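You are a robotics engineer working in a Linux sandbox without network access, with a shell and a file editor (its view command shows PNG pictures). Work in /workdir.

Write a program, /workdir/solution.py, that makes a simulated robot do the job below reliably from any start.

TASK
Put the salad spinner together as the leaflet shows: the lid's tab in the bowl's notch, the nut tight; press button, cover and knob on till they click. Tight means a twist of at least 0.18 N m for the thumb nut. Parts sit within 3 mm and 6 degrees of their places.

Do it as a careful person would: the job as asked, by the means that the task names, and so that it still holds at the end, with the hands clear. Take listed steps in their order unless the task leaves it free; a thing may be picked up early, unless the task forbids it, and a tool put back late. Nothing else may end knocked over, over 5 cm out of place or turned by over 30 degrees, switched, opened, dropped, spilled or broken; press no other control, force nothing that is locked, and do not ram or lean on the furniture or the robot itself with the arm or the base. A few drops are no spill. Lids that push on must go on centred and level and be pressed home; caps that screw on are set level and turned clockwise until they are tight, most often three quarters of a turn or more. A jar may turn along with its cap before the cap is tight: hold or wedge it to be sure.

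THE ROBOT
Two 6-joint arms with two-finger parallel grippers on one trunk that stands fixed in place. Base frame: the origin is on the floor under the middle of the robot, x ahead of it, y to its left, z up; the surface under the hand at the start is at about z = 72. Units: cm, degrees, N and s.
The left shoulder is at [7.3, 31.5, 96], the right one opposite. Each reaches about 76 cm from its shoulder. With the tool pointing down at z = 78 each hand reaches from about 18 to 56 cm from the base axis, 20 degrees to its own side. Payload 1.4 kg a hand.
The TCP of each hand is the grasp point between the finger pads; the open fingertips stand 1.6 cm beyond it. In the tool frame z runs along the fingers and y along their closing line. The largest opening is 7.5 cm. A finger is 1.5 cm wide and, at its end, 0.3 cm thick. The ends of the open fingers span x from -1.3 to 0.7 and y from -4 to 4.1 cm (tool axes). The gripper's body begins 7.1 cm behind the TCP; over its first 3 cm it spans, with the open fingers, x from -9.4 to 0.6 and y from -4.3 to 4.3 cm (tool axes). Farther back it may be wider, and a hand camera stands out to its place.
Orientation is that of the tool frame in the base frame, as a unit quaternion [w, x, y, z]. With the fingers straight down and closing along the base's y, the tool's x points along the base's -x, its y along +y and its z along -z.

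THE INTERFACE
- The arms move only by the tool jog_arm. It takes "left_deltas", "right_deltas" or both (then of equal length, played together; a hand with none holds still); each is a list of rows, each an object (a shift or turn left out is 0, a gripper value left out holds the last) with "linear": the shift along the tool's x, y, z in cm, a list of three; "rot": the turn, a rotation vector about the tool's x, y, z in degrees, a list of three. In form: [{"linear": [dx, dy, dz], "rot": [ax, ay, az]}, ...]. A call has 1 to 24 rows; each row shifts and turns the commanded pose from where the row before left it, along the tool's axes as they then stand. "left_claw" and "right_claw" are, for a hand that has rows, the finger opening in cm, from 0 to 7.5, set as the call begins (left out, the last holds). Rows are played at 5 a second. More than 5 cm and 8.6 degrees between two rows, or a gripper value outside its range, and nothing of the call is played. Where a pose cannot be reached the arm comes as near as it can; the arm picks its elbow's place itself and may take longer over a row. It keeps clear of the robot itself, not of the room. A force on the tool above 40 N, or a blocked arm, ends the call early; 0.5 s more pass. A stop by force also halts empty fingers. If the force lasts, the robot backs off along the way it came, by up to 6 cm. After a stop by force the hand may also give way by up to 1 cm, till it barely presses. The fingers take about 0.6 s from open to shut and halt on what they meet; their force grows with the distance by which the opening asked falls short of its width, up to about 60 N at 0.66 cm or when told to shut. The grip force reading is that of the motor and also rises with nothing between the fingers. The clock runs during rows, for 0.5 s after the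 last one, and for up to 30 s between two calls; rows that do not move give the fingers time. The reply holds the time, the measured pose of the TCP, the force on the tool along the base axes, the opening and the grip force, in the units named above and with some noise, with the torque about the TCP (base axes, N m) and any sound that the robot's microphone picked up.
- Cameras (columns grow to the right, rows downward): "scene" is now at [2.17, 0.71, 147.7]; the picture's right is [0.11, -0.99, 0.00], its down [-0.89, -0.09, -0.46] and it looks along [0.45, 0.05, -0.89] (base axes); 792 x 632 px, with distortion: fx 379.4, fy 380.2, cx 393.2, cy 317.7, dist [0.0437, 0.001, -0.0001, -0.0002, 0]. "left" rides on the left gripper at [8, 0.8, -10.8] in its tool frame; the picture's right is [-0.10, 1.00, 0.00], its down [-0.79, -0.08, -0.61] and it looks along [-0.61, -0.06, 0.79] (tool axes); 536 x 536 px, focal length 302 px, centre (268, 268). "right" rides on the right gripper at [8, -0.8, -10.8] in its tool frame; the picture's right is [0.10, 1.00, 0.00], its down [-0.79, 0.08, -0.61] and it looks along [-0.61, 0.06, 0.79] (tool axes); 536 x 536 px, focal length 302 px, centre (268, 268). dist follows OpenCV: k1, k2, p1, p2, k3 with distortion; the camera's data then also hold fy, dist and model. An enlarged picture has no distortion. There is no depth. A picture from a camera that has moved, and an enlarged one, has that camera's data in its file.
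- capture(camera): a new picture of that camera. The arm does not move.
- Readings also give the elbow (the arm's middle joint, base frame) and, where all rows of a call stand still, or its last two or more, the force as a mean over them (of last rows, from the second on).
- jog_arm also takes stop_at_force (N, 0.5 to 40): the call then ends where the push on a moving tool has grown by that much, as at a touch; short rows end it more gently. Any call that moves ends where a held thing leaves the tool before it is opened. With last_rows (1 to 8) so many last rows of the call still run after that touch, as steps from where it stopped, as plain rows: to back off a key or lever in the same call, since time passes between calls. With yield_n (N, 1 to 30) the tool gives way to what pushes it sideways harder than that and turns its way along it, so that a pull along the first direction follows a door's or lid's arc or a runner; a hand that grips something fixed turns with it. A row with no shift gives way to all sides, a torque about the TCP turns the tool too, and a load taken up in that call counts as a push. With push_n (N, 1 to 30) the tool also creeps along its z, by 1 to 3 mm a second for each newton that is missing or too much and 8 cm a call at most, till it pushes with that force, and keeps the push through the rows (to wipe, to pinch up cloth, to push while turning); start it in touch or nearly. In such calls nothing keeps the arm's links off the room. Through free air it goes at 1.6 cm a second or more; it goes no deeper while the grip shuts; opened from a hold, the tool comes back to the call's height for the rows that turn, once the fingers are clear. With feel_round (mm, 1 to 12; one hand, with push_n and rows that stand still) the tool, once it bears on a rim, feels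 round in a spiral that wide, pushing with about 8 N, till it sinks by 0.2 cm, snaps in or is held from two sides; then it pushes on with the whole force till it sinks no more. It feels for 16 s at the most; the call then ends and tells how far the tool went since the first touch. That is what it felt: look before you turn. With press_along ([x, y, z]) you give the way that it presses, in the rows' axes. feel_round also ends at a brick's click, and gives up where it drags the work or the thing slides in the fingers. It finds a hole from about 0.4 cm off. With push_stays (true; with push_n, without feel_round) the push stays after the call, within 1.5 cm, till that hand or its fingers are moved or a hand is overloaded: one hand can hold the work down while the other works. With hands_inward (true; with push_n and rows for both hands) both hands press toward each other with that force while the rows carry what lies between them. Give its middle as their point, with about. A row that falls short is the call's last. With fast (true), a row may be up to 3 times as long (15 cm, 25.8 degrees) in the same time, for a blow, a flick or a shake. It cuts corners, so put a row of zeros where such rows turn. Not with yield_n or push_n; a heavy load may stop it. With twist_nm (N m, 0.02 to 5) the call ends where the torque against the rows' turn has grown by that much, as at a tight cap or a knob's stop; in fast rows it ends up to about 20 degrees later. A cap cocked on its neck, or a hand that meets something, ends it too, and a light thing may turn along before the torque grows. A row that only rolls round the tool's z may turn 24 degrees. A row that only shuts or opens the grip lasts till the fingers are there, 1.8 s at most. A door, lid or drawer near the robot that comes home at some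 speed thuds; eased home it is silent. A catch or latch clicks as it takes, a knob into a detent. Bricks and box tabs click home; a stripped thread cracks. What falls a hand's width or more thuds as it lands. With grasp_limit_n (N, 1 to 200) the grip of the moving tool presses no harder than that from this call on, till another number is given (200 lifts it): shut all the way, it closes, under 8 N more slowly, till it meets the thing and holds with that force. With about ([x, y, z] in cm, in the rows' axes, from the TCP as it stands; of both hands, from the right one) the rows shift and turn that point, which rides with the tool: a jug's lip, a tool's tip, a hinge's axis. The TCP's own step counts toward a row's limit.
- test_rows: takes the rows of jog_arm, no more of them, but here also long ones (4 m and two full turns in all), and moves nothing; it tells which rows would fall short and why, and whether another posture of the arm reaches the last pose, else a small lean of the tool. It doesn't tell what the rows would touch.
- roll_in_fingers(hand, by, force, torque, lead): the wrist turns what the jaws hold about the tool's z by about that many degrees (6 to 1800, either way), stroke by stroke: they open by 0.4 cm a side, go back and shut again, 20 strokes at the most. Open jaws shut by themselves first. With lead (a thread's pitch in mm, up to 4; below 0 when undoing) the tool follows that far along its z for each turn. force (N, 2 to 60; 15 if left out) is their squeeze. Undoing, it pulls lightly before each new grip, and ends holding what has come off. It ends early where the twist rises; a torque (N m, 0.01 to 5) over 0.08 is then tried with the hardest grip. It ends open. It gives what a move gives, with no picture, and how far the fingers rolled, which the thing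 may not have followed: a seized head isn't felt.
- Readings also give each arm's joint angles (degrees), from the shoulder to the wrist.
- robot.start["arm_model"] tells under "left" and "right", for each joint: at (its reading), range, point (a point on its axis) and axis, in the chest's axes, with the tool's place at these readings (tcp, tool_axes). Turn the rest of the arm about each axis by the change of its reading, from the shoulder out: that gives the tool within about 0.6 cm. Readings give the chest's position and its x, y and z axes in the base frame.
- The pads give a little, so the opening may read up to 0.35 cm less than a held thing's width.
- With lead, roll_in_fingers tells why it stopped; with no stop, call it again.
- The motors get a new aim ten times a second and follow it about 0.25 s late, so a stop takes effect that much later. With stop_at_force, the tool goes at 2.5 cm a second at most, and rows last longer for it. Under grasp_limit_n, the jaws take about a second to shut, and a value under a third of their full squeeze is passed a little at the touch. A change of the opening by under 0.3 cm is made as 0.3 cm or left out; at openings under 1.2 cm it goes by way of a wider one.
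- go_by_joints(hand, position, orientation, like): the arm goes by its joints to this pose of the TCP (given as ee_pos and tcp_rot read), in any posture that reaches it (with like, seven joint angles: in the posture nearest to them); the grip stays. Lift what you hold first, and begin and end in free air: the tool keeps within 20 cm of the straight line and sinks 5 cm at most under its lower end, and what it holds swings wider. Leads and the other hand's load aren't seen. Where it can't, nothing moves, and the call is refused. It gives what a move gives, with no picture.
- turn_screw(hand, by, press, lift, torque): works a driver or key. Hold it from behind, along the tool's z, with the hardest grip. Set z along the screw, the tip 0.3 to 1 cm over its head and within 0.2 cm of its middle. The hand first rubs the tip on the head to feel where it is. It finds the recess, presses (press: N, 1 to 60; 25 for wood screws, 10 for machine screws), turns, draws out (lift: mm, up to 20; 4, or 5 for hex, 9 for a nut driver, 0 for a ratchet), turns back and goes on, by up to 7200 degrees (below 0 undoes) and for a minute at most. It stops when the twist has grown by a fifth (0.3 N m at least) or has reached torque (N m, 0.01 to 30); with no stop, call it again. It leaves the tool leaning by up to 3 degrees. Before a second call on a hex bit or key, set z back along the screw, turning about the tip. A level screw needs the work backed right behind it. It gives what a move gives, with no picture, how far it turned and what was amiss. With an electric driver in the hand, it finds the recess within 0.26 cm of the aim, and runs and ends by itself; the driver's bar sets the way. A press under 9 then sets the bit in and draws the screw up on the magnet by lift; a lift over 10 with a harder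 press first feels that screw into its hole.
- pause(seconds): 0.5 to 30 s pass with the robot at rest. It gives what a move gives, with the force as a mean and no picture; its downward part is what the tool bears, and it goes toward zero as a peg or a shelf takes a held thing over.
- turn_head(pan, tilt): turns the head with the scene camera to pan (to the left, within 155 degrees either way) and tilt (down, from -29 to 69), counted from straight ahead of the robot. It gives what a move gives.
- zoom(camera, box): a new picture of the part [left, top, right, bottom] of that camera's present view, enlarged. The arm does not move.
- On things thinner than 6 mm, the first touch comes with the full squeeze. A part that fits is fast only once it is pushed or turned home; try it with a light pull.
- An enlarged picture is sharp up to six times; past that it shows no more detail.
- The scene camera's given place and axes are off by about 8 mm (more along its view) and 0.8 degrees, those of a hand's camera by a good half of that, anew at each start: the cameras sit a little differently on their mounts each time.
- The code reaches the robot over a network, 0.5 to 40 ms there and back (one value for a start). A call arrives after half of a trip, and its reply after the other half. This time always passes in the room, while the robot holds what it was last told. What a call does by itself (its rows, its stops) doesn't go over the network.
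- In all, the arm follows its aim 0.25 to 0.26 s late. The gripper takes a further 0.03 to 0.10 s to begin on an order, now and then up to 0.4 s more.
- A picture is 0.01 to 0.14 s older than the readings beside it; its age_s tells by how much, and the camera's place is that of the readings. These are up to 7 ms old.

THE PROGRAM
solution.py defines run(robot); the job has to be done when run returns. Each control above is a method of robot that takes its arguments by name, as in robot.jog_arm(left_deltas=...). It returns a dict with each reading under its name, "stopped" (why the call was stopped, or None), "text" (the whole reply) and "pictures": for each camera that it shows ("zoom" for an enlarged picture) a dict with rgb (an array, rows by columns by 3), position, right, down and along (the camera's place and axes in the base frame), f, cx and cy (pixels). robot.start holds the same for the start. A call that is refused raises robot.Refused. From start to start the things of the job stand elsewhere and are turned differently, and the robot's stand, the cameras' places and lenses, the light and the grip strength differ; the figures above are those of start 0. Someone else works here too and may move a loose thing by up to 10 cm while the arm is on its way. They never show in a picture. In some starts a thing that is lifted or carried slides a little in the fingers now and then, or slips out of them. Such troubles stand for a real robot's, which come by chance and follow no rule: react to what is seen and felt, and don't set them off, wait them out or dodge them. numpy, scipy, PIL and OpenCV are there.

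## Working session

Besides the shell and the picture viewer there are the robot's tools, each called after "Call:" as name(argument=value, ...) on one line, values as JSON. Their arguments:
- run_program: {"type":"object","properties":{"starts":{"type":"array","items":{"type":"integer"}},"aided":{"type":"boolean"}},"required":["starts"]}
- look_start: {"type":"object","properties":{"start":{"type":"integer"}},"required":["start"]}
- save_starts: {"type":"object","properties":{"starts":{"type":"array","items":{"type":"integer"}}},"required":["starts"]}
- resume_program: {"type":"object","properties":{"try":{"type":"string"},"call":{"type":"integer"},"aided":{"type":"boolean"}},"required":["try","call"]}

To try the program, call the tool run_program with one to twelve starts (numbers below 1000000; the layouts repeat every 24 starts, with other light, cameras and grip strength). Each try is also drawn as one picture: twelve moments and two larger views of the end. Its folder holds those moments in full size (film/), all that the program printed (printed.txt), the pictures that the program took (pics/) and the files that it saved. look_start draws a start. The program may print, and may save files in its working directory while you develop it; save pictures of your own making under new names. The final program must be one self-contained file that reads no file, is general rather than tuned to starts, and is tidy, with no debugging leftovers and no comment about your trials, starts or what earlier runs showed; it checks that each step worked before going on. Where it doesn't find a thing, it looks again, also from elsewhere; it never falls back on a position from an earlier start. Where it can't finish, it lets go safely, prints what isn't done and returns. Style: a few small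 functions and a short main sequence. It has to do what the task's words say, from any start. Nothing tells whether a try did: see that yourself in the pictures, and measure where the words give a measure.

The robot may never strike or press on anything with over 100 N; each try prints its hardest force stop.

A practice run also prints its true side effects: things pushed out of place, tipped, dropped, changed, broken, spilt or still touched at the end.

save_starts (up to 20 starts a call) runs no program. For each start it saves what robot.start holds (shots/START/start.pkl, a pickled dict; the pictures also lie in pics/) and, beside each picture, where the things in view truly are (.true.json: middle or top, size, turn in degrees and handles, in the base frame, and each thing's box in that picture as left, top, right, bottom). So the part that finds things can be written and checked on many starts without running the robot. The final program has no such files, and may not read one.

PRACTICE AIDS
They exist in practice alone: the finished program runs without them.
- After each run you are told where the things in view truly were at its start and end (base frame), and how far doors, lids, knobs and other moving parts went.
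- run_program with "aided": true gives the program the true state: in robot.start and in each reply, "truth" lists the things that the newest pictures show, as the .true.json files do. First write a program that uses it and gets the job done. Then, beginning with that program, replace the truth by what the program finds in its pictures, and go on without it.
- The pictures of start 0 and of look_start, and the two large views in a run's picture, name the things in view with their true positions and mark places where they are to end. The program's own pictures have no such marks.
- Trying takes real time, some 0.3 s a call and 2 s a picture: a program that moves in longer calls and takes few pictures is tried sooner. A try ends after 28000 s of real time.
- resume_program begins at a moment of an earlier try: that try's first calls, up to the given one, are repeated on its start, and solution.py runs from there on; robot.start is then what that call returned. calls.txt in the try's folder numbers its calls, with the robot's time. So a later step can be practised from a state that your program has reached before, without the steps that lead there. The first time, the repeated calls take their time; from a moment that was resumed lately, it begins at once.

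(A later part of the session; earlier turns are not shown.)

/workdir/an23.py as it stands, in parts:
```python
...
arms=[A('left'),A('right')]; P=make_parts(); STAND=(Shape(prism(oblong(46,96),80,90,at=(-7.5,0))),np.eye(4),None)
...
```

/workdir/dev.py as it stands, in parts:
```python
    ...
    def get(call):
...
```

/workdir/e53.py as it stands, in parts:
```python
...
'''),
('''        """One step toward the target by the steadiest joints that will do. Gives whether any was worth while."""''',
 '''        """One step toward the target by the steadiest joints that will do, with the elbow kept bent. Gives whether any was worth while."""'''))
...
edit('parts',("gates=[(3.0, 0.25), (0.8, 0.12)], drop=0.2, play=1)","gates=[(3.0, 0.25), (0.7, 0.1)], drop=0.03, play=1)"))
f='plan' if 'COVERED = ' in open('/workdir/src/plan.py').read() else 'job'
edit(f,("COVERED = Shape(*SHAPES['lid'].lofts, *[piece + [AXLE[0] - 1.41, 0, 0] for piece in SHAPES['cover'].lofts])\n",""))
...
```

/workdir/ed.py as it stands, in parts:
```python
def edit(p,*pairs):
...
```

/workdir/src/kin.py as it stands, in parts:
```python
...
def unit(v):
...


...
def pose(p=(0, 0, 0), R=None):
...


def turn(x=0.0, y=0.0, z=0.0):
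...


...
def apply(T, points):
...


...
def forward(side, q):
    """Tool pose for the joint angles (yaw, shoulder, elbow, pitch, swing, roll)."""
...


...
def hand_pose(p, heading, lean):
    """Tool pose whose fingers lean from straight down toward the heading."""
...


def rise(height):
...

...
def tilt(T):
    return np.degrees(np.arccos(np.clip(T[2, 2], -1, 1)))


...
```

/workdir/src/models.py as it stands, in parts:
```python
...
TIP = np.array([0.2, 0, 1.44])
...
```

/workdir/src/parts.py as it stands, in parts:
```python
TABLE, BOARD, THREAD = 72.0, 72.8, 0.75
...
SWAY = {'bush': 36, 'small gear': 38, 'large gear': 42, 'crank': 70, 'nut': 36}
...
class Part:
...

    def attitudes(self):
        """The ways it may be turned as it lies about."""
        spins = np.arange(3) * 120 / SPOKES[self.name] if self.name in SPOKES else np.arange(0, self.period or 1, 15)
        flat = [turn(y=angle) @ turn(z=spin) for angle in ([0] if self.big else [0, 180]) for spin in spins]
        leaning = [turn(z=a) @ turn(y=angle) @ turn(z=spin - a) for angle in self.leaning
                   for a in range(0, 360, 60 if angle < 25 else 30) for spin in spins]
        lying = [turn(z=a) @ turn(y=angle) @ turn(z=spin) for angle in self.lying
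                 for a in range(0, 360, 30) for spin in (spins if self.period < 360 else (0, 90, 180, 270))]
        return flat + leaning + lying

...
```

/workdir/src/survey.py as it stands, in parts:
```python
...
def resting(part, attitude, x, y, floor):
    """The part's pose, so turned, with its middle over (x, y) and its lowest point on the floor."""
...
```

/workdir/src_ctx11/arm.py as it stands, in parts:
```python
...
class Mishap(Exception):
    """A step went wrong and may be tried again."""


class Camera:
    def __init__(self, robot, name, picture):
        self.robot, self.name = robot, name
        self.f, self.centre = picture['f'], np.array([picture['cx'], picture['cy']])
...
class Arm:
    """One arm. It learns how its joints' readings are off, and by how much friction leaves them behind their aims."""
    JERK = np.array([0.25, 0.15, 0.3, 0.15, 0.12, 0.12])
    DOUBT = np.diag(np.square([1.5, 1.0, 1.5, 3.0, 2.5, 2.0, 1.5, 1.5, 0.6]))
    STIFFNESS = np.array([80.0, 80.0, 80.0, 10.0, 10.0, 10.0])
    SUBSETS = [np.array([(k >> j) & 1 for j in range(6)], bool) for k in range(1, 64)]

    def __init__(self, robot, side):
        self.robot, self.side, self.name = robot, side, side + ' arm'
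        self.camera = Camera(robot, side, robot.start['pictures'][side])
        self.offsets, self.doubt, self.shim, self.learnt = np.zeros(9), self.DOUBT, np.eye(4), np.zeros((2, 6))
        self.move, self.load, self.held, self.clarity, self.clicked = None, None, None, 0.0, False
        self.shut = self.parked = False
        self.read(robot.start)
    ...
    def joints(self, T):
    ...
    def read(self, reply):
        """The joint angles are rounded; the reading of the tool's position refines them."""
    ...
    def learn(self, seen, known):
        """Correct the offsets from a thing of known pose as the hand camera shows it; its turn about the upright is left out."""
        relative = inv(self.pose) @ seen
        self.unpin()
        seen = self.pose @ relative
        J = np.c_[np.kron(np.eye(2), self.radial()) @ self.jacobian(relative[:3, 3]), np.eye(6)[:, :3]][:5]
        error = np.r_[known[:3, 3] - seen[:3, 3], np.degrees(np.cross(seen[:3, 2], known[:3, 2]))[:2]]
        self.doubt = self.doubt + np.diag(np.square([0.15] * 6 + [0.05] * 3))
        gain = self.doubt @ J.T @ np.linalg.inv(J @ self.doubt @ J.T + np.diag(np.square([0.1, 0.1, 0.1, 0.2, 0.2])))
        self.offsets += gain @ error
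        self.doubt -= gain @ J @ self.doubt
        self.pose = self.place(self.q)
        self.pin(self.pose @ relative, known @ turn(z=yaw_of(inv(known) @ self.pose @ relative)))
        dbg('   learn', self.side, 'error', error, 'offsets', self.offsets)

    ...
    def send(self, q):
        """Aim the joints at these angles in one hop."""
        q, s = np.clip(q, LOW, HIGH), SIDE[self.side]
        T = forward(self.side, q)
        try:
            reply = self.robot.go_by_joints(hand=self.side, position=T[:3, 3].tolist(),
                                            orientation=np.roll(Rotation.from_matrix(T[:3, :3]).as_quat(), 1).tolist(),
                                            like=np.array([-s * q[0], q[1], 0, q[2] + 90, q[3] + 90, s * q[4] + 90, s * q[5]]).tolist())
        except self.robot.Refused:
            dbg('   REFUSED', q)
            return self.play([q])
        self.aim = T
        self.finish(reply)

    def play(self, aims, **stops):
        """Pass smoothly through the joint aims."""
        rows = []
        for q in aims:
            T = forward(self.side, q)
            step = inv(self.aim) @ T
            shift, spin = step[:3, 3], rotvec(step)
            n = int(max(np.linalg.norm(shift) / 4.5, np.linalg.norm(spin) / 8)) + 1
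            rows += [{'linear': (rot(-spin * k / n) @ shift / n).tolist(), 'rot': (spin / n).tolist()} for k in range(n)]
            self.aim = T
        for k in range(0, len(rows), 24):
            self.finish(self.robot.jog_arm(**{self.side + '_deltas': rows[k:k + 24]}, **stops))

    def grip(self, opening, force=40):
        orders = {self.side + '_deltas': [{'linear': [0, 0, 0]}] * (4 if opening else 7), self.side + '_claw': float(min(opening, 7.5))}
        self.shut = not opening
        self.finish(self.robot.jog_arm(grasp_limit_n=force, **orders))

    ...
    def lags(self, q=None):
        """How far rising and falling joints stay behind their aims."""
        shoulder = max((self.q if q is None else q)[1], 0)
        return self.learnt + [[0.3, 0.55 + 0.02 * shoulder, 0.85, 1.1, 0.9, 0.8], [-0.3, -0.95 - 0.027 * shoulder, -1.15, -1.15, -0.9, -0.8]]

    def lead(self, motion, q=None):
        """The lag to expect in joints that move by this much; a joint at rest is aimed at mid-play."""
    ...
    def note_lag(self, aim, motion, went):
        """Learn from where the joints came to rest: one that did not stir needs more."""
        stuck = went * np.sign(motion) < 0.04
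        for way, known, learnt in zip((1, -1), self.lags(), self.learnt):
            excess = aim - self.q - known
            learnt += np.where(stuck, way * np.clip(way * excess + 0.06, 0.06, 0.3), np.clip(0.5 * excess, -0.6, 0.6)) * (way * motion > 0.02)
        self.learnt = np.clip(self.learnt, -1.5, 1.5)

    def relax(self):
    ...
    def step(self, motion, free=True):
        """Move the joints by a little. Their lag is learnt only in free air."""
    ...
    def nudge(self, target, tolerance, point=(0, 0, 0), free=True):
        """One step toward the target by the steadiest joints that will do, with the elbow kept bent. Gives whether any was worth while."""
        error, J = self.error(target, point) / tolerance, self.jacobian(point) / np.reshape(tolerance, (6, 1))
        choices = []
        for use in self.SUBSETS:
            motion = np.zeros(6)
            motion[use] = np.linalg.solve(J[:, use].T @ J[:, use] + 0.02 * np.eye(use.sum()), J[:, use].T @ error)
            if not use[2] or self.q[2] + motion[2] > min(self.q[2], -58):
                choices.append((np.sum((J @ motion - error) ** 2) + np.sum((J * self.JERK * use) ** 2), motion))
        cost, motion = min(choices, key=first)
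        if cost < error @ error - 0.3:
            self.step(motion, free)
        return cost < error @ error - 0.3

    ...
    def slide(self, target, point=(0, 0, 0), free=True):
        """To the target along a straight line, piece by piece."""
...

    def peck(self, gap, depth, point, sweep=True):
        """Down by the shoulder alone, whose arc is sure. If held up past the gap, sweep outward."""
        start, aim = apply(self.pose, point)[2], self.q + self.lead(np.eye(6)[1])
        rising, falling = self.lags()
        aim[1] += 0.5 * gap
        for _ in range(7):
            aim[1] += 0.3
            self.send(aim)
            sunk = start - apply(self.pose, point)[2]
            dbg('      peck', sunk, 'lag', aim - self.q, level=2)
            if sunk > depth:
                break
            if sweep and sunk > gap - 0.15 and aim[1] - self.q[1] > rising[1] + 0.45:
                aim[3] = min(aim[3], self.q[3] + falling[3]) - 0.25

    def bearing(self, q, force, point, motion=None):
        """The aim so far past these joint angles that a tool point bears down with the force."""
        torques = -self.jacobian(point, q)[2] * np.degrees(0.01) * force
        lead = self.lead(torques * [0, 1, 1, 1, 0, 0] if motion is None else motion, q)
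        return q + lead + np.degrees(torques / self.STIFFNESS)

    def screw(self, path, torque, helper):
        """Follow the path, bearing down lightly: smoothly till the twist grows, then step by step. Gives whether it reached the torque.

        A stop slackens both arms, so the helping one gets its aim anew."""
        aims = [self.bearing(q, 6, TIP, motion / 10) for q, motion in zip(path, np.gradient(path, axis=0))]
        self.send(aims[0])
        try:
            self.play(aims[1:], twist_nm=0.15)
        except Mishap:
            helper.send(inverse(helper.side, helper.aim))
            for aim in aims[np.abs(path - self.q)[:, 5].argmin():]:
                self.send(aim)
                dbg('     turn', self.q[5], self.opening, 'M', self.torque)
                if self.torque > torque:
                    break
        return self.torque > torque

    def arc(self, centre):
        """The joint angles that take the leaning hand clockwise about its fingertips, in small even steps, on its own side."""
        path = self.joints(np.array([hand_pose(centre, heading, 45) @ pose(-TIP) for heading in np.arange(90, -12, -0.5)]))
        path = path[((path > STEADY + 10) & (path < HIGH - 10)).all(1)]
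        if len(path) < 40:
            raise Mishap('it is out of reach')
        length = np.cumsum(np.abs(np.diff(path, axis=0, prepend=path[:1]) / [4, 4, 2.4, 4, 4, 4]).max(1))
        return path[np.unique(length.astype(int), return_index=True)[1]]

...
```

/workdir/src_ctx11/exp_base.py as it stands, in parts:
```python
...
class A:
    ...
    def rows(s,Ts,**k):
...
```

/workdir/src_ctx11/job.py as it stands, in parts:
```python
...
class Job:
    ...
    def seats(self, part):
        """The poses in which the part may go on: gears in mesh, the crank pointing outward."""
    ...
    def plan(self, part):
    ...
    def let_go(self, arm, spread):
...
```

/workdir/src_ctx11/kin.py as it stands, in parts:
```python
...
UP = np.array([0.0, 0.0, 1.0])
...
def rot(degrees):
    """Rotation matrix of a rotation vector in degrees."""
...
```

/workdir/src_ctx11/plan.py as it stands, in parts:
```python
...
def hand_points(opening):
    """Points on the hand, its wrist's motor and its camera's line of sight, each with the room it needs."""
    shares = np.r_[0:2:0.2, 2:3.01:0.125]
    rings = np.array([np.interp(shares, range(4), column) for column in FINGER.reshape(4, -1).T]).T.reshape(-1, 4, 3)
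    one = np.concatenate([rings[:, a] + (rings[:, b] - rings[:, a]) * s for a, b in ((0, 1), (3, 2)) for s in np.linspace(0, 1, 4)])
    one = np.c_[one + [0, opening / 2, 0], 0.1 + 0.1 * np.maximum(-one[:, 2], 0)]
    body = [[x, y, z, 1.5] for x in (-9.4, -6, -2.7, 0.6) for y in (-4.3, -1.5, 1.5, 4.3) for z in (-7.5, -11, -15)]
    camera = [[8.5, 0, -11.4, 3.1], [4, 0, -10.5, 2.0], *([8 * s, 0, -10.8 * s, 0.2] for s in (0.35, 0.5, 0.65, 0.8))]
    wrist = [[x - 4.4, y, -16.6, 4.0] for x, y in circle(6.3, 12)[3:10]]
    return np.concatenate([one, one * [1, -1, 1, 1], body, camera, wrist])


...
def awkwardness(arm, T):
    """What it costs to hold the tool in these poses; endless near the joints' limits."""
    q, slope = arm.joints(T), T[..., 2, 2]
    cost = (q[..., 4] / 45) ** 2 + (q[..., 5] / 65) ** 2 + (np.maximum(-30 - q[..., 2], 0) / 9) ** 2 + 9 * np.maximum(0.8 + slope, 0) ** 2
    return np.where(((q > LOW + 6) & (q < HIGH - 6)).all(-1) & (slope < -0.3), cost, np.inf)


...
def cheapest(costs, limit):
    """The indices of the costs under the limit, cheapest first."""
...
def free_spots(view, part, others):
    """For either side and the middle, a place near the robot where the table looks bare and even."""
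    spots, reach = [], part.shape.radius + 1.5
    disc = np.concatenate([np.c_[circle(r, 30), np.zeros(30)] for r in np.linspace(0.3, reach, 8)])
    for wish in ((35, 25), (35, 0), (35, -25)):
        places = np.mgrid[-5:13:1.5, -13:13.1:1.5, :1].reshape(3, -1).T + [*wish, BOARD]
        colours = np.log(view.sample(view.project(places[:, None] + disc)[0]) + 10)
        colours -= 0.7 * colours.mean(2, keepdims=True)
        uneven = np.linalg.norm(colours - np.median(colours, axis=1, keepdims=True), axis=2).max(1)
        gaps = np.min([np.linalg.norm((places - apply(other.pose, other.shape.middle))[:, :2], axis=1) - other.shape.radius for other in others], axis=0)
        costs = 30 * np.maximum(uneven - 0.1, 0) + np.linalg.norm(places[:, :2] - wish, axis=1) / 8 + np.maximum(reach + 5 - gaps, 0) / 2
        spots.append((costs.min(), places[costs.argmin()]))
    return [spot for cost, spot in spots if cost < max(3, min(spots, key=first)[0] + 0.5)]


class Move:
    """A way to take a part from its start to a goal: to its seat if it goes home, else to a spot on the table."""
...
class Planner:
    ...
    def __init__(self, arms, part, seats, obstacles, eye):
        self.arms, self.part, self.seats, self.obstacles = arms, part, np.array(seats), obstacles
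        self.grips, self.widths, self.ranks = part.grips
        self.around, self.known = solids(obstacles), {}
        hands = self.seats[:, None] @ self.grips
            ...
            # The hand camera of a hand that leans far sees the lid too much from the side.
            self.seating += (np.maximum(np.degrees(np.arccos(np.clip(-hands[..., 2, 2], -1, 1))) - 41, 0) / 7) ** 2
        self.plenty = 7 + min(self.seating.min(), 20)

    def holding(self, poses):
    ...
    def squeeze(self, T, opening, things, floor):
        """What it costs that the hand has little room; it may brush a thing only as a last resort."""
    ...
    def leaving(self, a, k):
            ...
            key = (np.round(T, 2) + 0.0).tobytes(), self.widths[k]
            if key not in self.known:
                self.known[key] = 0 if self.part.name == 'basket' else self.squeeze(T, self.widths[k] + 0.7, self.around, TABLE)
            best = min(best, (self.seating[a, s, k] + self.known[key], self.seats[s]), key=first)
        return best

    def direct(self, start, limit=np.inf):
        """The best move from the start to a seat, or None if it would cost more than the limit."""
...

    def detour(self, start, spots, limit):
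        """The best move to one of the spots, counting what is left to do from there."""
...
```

```bash
cd /workdir && python - <<'E'
from ed import edit
edit('arm',
('''    """A step went wrong and may be tried again."""
''','''    """A step went wrong and may be tried again."""


class Failure(Exception):
    """The job cannot go on."""
'''),
('''        """Correct the offsets from a thing of known pose as the hand camera shows it; its turn about the upright is left out."""''',
 '''        """Correct the offsets from a thing of known pose as the hand camera shows it, but for its turn."""'''),
('''        T = forward(self.side, q)
        try:
            reply = self.robot.go_by_joints(hand=self.side, position=T[:3, 3].tolist(),
                                            orientation=np.roll(Rotation.from_matrix(T[:3, :3]).as_quat(), 1).tolist(),
                                            like=np.array([-s * q[0], q[1], 0, q[2] + 90, q[3] + 90, s * q[4] + 90, s * q[5]]).tolist())
''','''        T = forward(self.side, q)
        quaternion = np.roll(Rotation.from_matrix(T[:3, :3]).as_quat(), 1)
        posture = np.array([-s * q[0], q[1], 0, q[2] + 90, q[3] + 90, s * q[4] + 90, s * q[5]])
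        try:
            reply = self.robot.go_by_joints(hand=self.side, position=T[:3, 3].tolist(),
                                            orientation=quaternion.tolist(), like=posture.tolist())
'''),
('''            rows += [{'linear': (rot(-spin * k / n) @ shift / n).tolist(), 'rot': (spin / n).tolist()} for k in range(n)]
''','''            for k in range(n):
                rows.append({'linear': (rot(-spin * k / n) @ shift / n).tolist(), 'rot': (spin / n).tolist()})
'''),
('''        orders = {self.side + '_deltas': [{'linear': [0, 0, 0]}] * (4 if opening else 7), self.side + '_claw': float(min(opening, 7.5))}
''','''        rows = [{'linear': [0, 0, 0]}] * (4 if opening else 7)
        orders = {self.side + '_deltas': rows, self.side + '_claw': float(min(opening, 7.5))}
'''),
('''        return self.learnt + [[0.3, 0.55 + 0.02 * shoulder, 0.85, 1.1, 0.9, 0.8], [-0.3, -0.95 - 0.027 * shoulder, -1.15, -1.15, -0.9, -0.8]]
''','''        return self.learnt + [[0.3, 0.55 + 0.02 * shoulder, 0.85, 1.1, 0.9, 0.8],
                              [-0.3, -0.95 - 0.027 * shoulder, -1.15, -1.15, -0.9, -0.8]]
'''),
('''            learnt += np.where(stuck, way * np.clip(way * excess + 0.06, 0.06, 0.3), np.clip(0.5 * excess, -0.6, 0.6)) * (way * motion > 0.02)
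''','''            change = np.where(stuck, way * np.clip(way * excess + 0.06, 0.06, 0.3), np.clip(0.5 * excess, -0.6, 0.6))
            learnt += change * (way * motion > 0.02)
'''),
('''        """One step toward the target by the steadiest joints that will do, with the elbow kept bent. Gives whether any was worth while."""''',
 '''        """One step toward the target by the steadiest joints that will do. Gives whether any was worth while."""'''),
('''        """Follow the path, bearing down lightly: smoothly till the twist grows, then step by step. Gives whether it reached the torque.

        A stop slackens both arms, so the helping one gets its aim anew."""''',
 '''        """Follow the path, bearing down lightly: smoothly till the twist grows, then step by step up to the torque.

        A stop slackens both arms, so the helping one gets its aim anew. Gives whether the torque was reached."""'''),
('''        """The joint angles that take the leaning hand clockwise about its fingertips, in small even steps, on its own side."""
        path = self.joints(np.array([hand_pose(centre, heading, 45) @ pose(-TIP) for heading in np.arange(90, -12, -0.5)]))
''','''        """The joint angles that take the leaning right hand clockwise about its fingertips, in small even steps."""
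        path = self.joints(np.array([hand_pose(centre, a, 45) @ pose(-TIP) for a in np.arange(90, -12, -0.5)]))
'''),
('''    def peck(self, gap, depth, point, sweep=True):''','''    def peck(self, gap, depth, point):'''),
("if sweep and sunk > gap","if sunk > gap"),
('''    def bearing(self''','''    def let_go(self, spread):
        """Open the fingers by this much and draw them off upward."""
        self.relax()
        self.grip(self.opening + spread)
        self.held = self.load = None
        self.slide(rise(2.5) @ self.pose, free=False)

    def bearing(self'''),
('''    """One arm. It learns how its joints' readings are off, and by how much friction leaves them behind their aims."""
''','''    """One arm. It learns how its joints' readings are off, and by how much friction leaves them behind their aims.

    offsets, shim: the lasting and the local correction of its readings; lens: its camera's pose in the tool frame;
    load, held: the part in its fingers, and that part's pose in the tool frame."""
'''))
edit('plan',
('''    one = np.concatenate([rings[:, a] + (rings[:, b] - rings[:, a]) * s for a, b in ((0, 1), (3, 2)) for s in np.linspace(0, 1, 4)])
''','''    one = np.concatenate([np.linspace(rings[:, a], rings[:, b], 4) for a, b in ((0, 1), (3, 2))]).reshape(-1, 3)
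'''),
('''    cost = (q[..., 4] / 45) ** 2 + (q[..., 5] / 65) ** 2 + (np.maximum(-30 - q[..., 2], 0) / 9) ** 2 + 9 * np.maximum(0.8 + slope, 0) ** 2
''','''    cost = (q[..., 4] / 45) ** 2 + (q[..., 5] / 65) ** 2 + (np.maximum(-30 - q[..., 2], 0) / 9) ** 2
    cost = cost + 9 * np.maximum(0.8 + slope, 0) ** 2
'''),
('''        gaps = np.min([np.linalg.norm((places - apply(other.pose, other.shape.middle))[:, :2], axis=1) - other.shape.radius for other in others], axis=0)
        costs = 30 * np.maximum(uneven - 0.1, 0) + np.linalg.norm(places[:, :2] - wish, axis=1) / 8 + np.maximum(reach + 5 - gaps, 0) / 2
''','''        gaps = [np.linalg.norm((places - other.middle())[:, :2], axis=1) - other.shape.radius for other in others]
        costs = 30 * np.maximum(uneven - 0.1, 0) + np.linalg.norm(places[:, :2] - wish, axis=1) / 8
        costs += np.maximum(reach + 5 - np.min(gaps, axis=0), 0) / 2
'''),
('''            if key not in self.known:
                self.known[key] = 0 if self.part.name == 'basket' else self.squeeze(T, self.widths[k] + 0.7, self.around, TABLE)
            best = min(best, (self.seating[a, s, k] + self.known[key], self.seats[s]), key=first)
''','''            if key not in self.known and self.part.name != 'basket':
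                self.known[key] = self.squeeze(T, self.widths[k] + 0.7, self.around, TABLE)
            best = min(best, (self.seating[a, s, k] + self.known.get(key, 0), self.seats[s]), key=first)
'''),
('''            self.seating += (np.maximum(np.degrees(np.arccos(np.clip(-hands[..., 2, 2], -1, 1))) - 41, 0) / 7) ** 2
''','''            self.seating += (np.maximum(139 - tilt(hands), 0) / 7) ** 2
'''))
edit('kin',("np.arccos(np.clip(T[2, 2], -1, 1))","np.arccos(np.clip(T[..., 2, 2], -1, 1))"))
edit('parts',('''    def attitudes(self):''','''    def middle(self):
        return apply(self.pose, self.shape.middle)

    def attitudes(self):'''))
s=open('src/plan.py').read()
s=s[:s.index("    def detour(self")]+'''    def toppling(self, start, turns):
        """The tilts at which the part, let go so turned, comes to rest, and what that costs."""
        part, tilts = self.part, tilt(turns)
        rests = np.where((tilts < 45) | (part.name == 'crank'), 0, part.lying[0])
        slack = abs(tilts - np.where(rests, np.maximum(rests, 85), 0))
        costs = np.minimum((slack / 14) ** 2, 0.5 + slack / 12)
        costs[slack >= np.where(rests, 21, SWAY.get(part.name, 21))] = np.inf
        # A part is laid on its side only on its way to standing upright.
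        costs[self.upright(start) & (rests > 0)] = np.inf
        return rests, costs

    def upright(self, T):
        return tilt(T) < (100 if self.part.name == 'cover' else 45)

    def remaining(self, start, goal, rest, spot, limit):
        """What is left to do once the part, let go in the goal's pose, has settled at this tilt."""
        settled = pose(R=rot(unit(np.cross(UP, goal[:3, 2])) * (rest - tilt(goal)))) @ goal
        later = self.direct(resting(self.part, settled, *spot, BOARD), min(limit, self.plenty))
        # With no way home from there, upright is best, and next to it lying with the top toward the robot.
        return later.cost if later else self.plenty + rest / 60 * (2 + goal[0, 2]) + 6 * self.upright(start)

    def detour(self, start, spots, limit):
        """The best move to one of the spots, counting what is left to do from there."""
        part, taking, best, seen = self.part, self.taking(start), None, set()
        costs = self.holding(start @ self.grips) + self.ranks
        for k in np.nonzero(costs.min(0) < limit)[0]:
            costs[:, k] += taking(k)
        usable = np.nonzero(costs.min(0) < limit)[0]
        hands = np.array([hand_pose(spot + 2 * UP, heading, lean)
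                          for spot in spots for heading in ROUND for lean in range(-50, 51, 10)])
        turns = hands[:, None, :3, :3] @ self.grips[usable, :3, :3].transpose(0, 2, 1)
        rests, toppling = self.toppling(start, turns)
        bounds = costs[:, None, usable] + self.holding(hands)[..., None] + 1.5 + toppling
        ahead = np.where(rests[..., None], turns[..., 2], turns[..., 0])
        headings = np.degrees(np.arctan2(ahead[..., 1], ahead[..., 0]))
        kinds = np.round(headings % np.where(rests, 360, part.period or 1) / 20)
        for a, h, u in cheapest(bounds, limit):
            spot, k = hands[h, :2, 3], usable[u]
            kind = *spot, rests[h, u], kinds[h, u]
            if bounds[a, h, u] >= limit or kind in seen:
                continue
            goal = resting(part, pose(R=turns[h, u]), *spot, BOARD)
            cost = bounds[a, h, u] + self.squeeze(goal @ self.grips[k], self.widths[k] + 1.2, self.around, BOARD)
            if cost < limit:
                seen.add(kind)
                cost += self.remaining(start, goal, rests[h, u], spot, limit - cost)
            if cost < limit:
                limit, best = cost, Move(cost, self.arms[a], self.grips[k], self.widths[k], start, goal, False)
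        return best
'''
open('src/plan.py','w').write(s)
E
cat an23.py
```

```text
from dev import *
import sys
from multiprocessing import Pool
S=surveys(); K={**pickle.load(open('v/keep0.pkl','rb')),**pickle.load(open('v/keep12.pkl','rb'))}
class A(Arm):
    def __init__(s,side): s.side=side; s.offsets=np.zeros(9); s.shim=np.eye(4)
arms=[A('left'),A('right')]; P=make_parts(); STAND=(Shape(prism(oblong(46,96),80,90,at=(-7.5,0))),np.eye(4),None)
def lean(G): return np.degrees(np.arccos(-G[2,2]))*np.sign(G[2,0]*-1)
def desc(m): return '%s%d/%d'%(m.arm.side[0],lean(m.start@m.grip),lean(m.goal@m.grip))
def layout(k):
    t0=time.time()
    for n,p in P.items():
        t=S[k]['truth'][NAMES[n]]; T=K[k,n][0].copy(); mid=apply(T,p.shape.middle if n!='crank' else (2.6,0,1.3))
        if n=='bowl': p.pose=pose([55,round((T[1,3]-3)/5)*5+3,72])@turn(z=-90)
        elif not t['tilt']: p.pose=true_poses(n,t)[0]
        else: p.pose=pose(t['centre']-mid)@T
    line=''
    for n,p in list(P.items())[1:]:
        obs=[(q.shape,q.pose,0.5 if q.name in('bowl','basket') else None) for q in P.values() if q is not p]+[STAND]
        seat=P[p.mate].pose@pose(p.seat); goals=[seat@turn(z=a) for a in range(0,360,30 if n=='drive plate' else p.period or 15)]
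        pl=Planner(arms,p,goals,obs,np.array([2,0,147.])); start=p.pose; txt=''
        for it in range(4):
            m=pl.direct(start); c0=m.cost if m else np.inf
            if c0>3 and not p.big: m=pl.detour(start,[np.array([35,y,72.8]) for y in (25,0,-25)],c0 if m else pl.plenty+25) or m
            if not m: txt+='--'; break
            if m.home: txt+='%s:%.1f'%(desc(m),m.cost); break
            txt+=desc(m)+'(%.0f)>'%c0; t=tilt(m.goal); rest=0 if t<45 else p.lying[0]
            start=resting(p,pose(R=rot(unit(np.cross(UP,m.goal[:3,2]))*(rest-t)))@m.goal,*apply(m.goal,p.shape.middle)[:2],72.8)
        if n=="basket" or not m or m.cost>2 or '>' in txt: line+=' %s=%s'%(n.replace(' ','')[:6],txt)
        p.pose=seat
    return '%2d y%3d %3.0fs'%(k,P['bowl'].pose[1,3],time.time()-t0)+line
if __name__=='__main__':
    with Pool(2) as pool:
        for l in pool.map(layout,sorted(S)): print(l)
```

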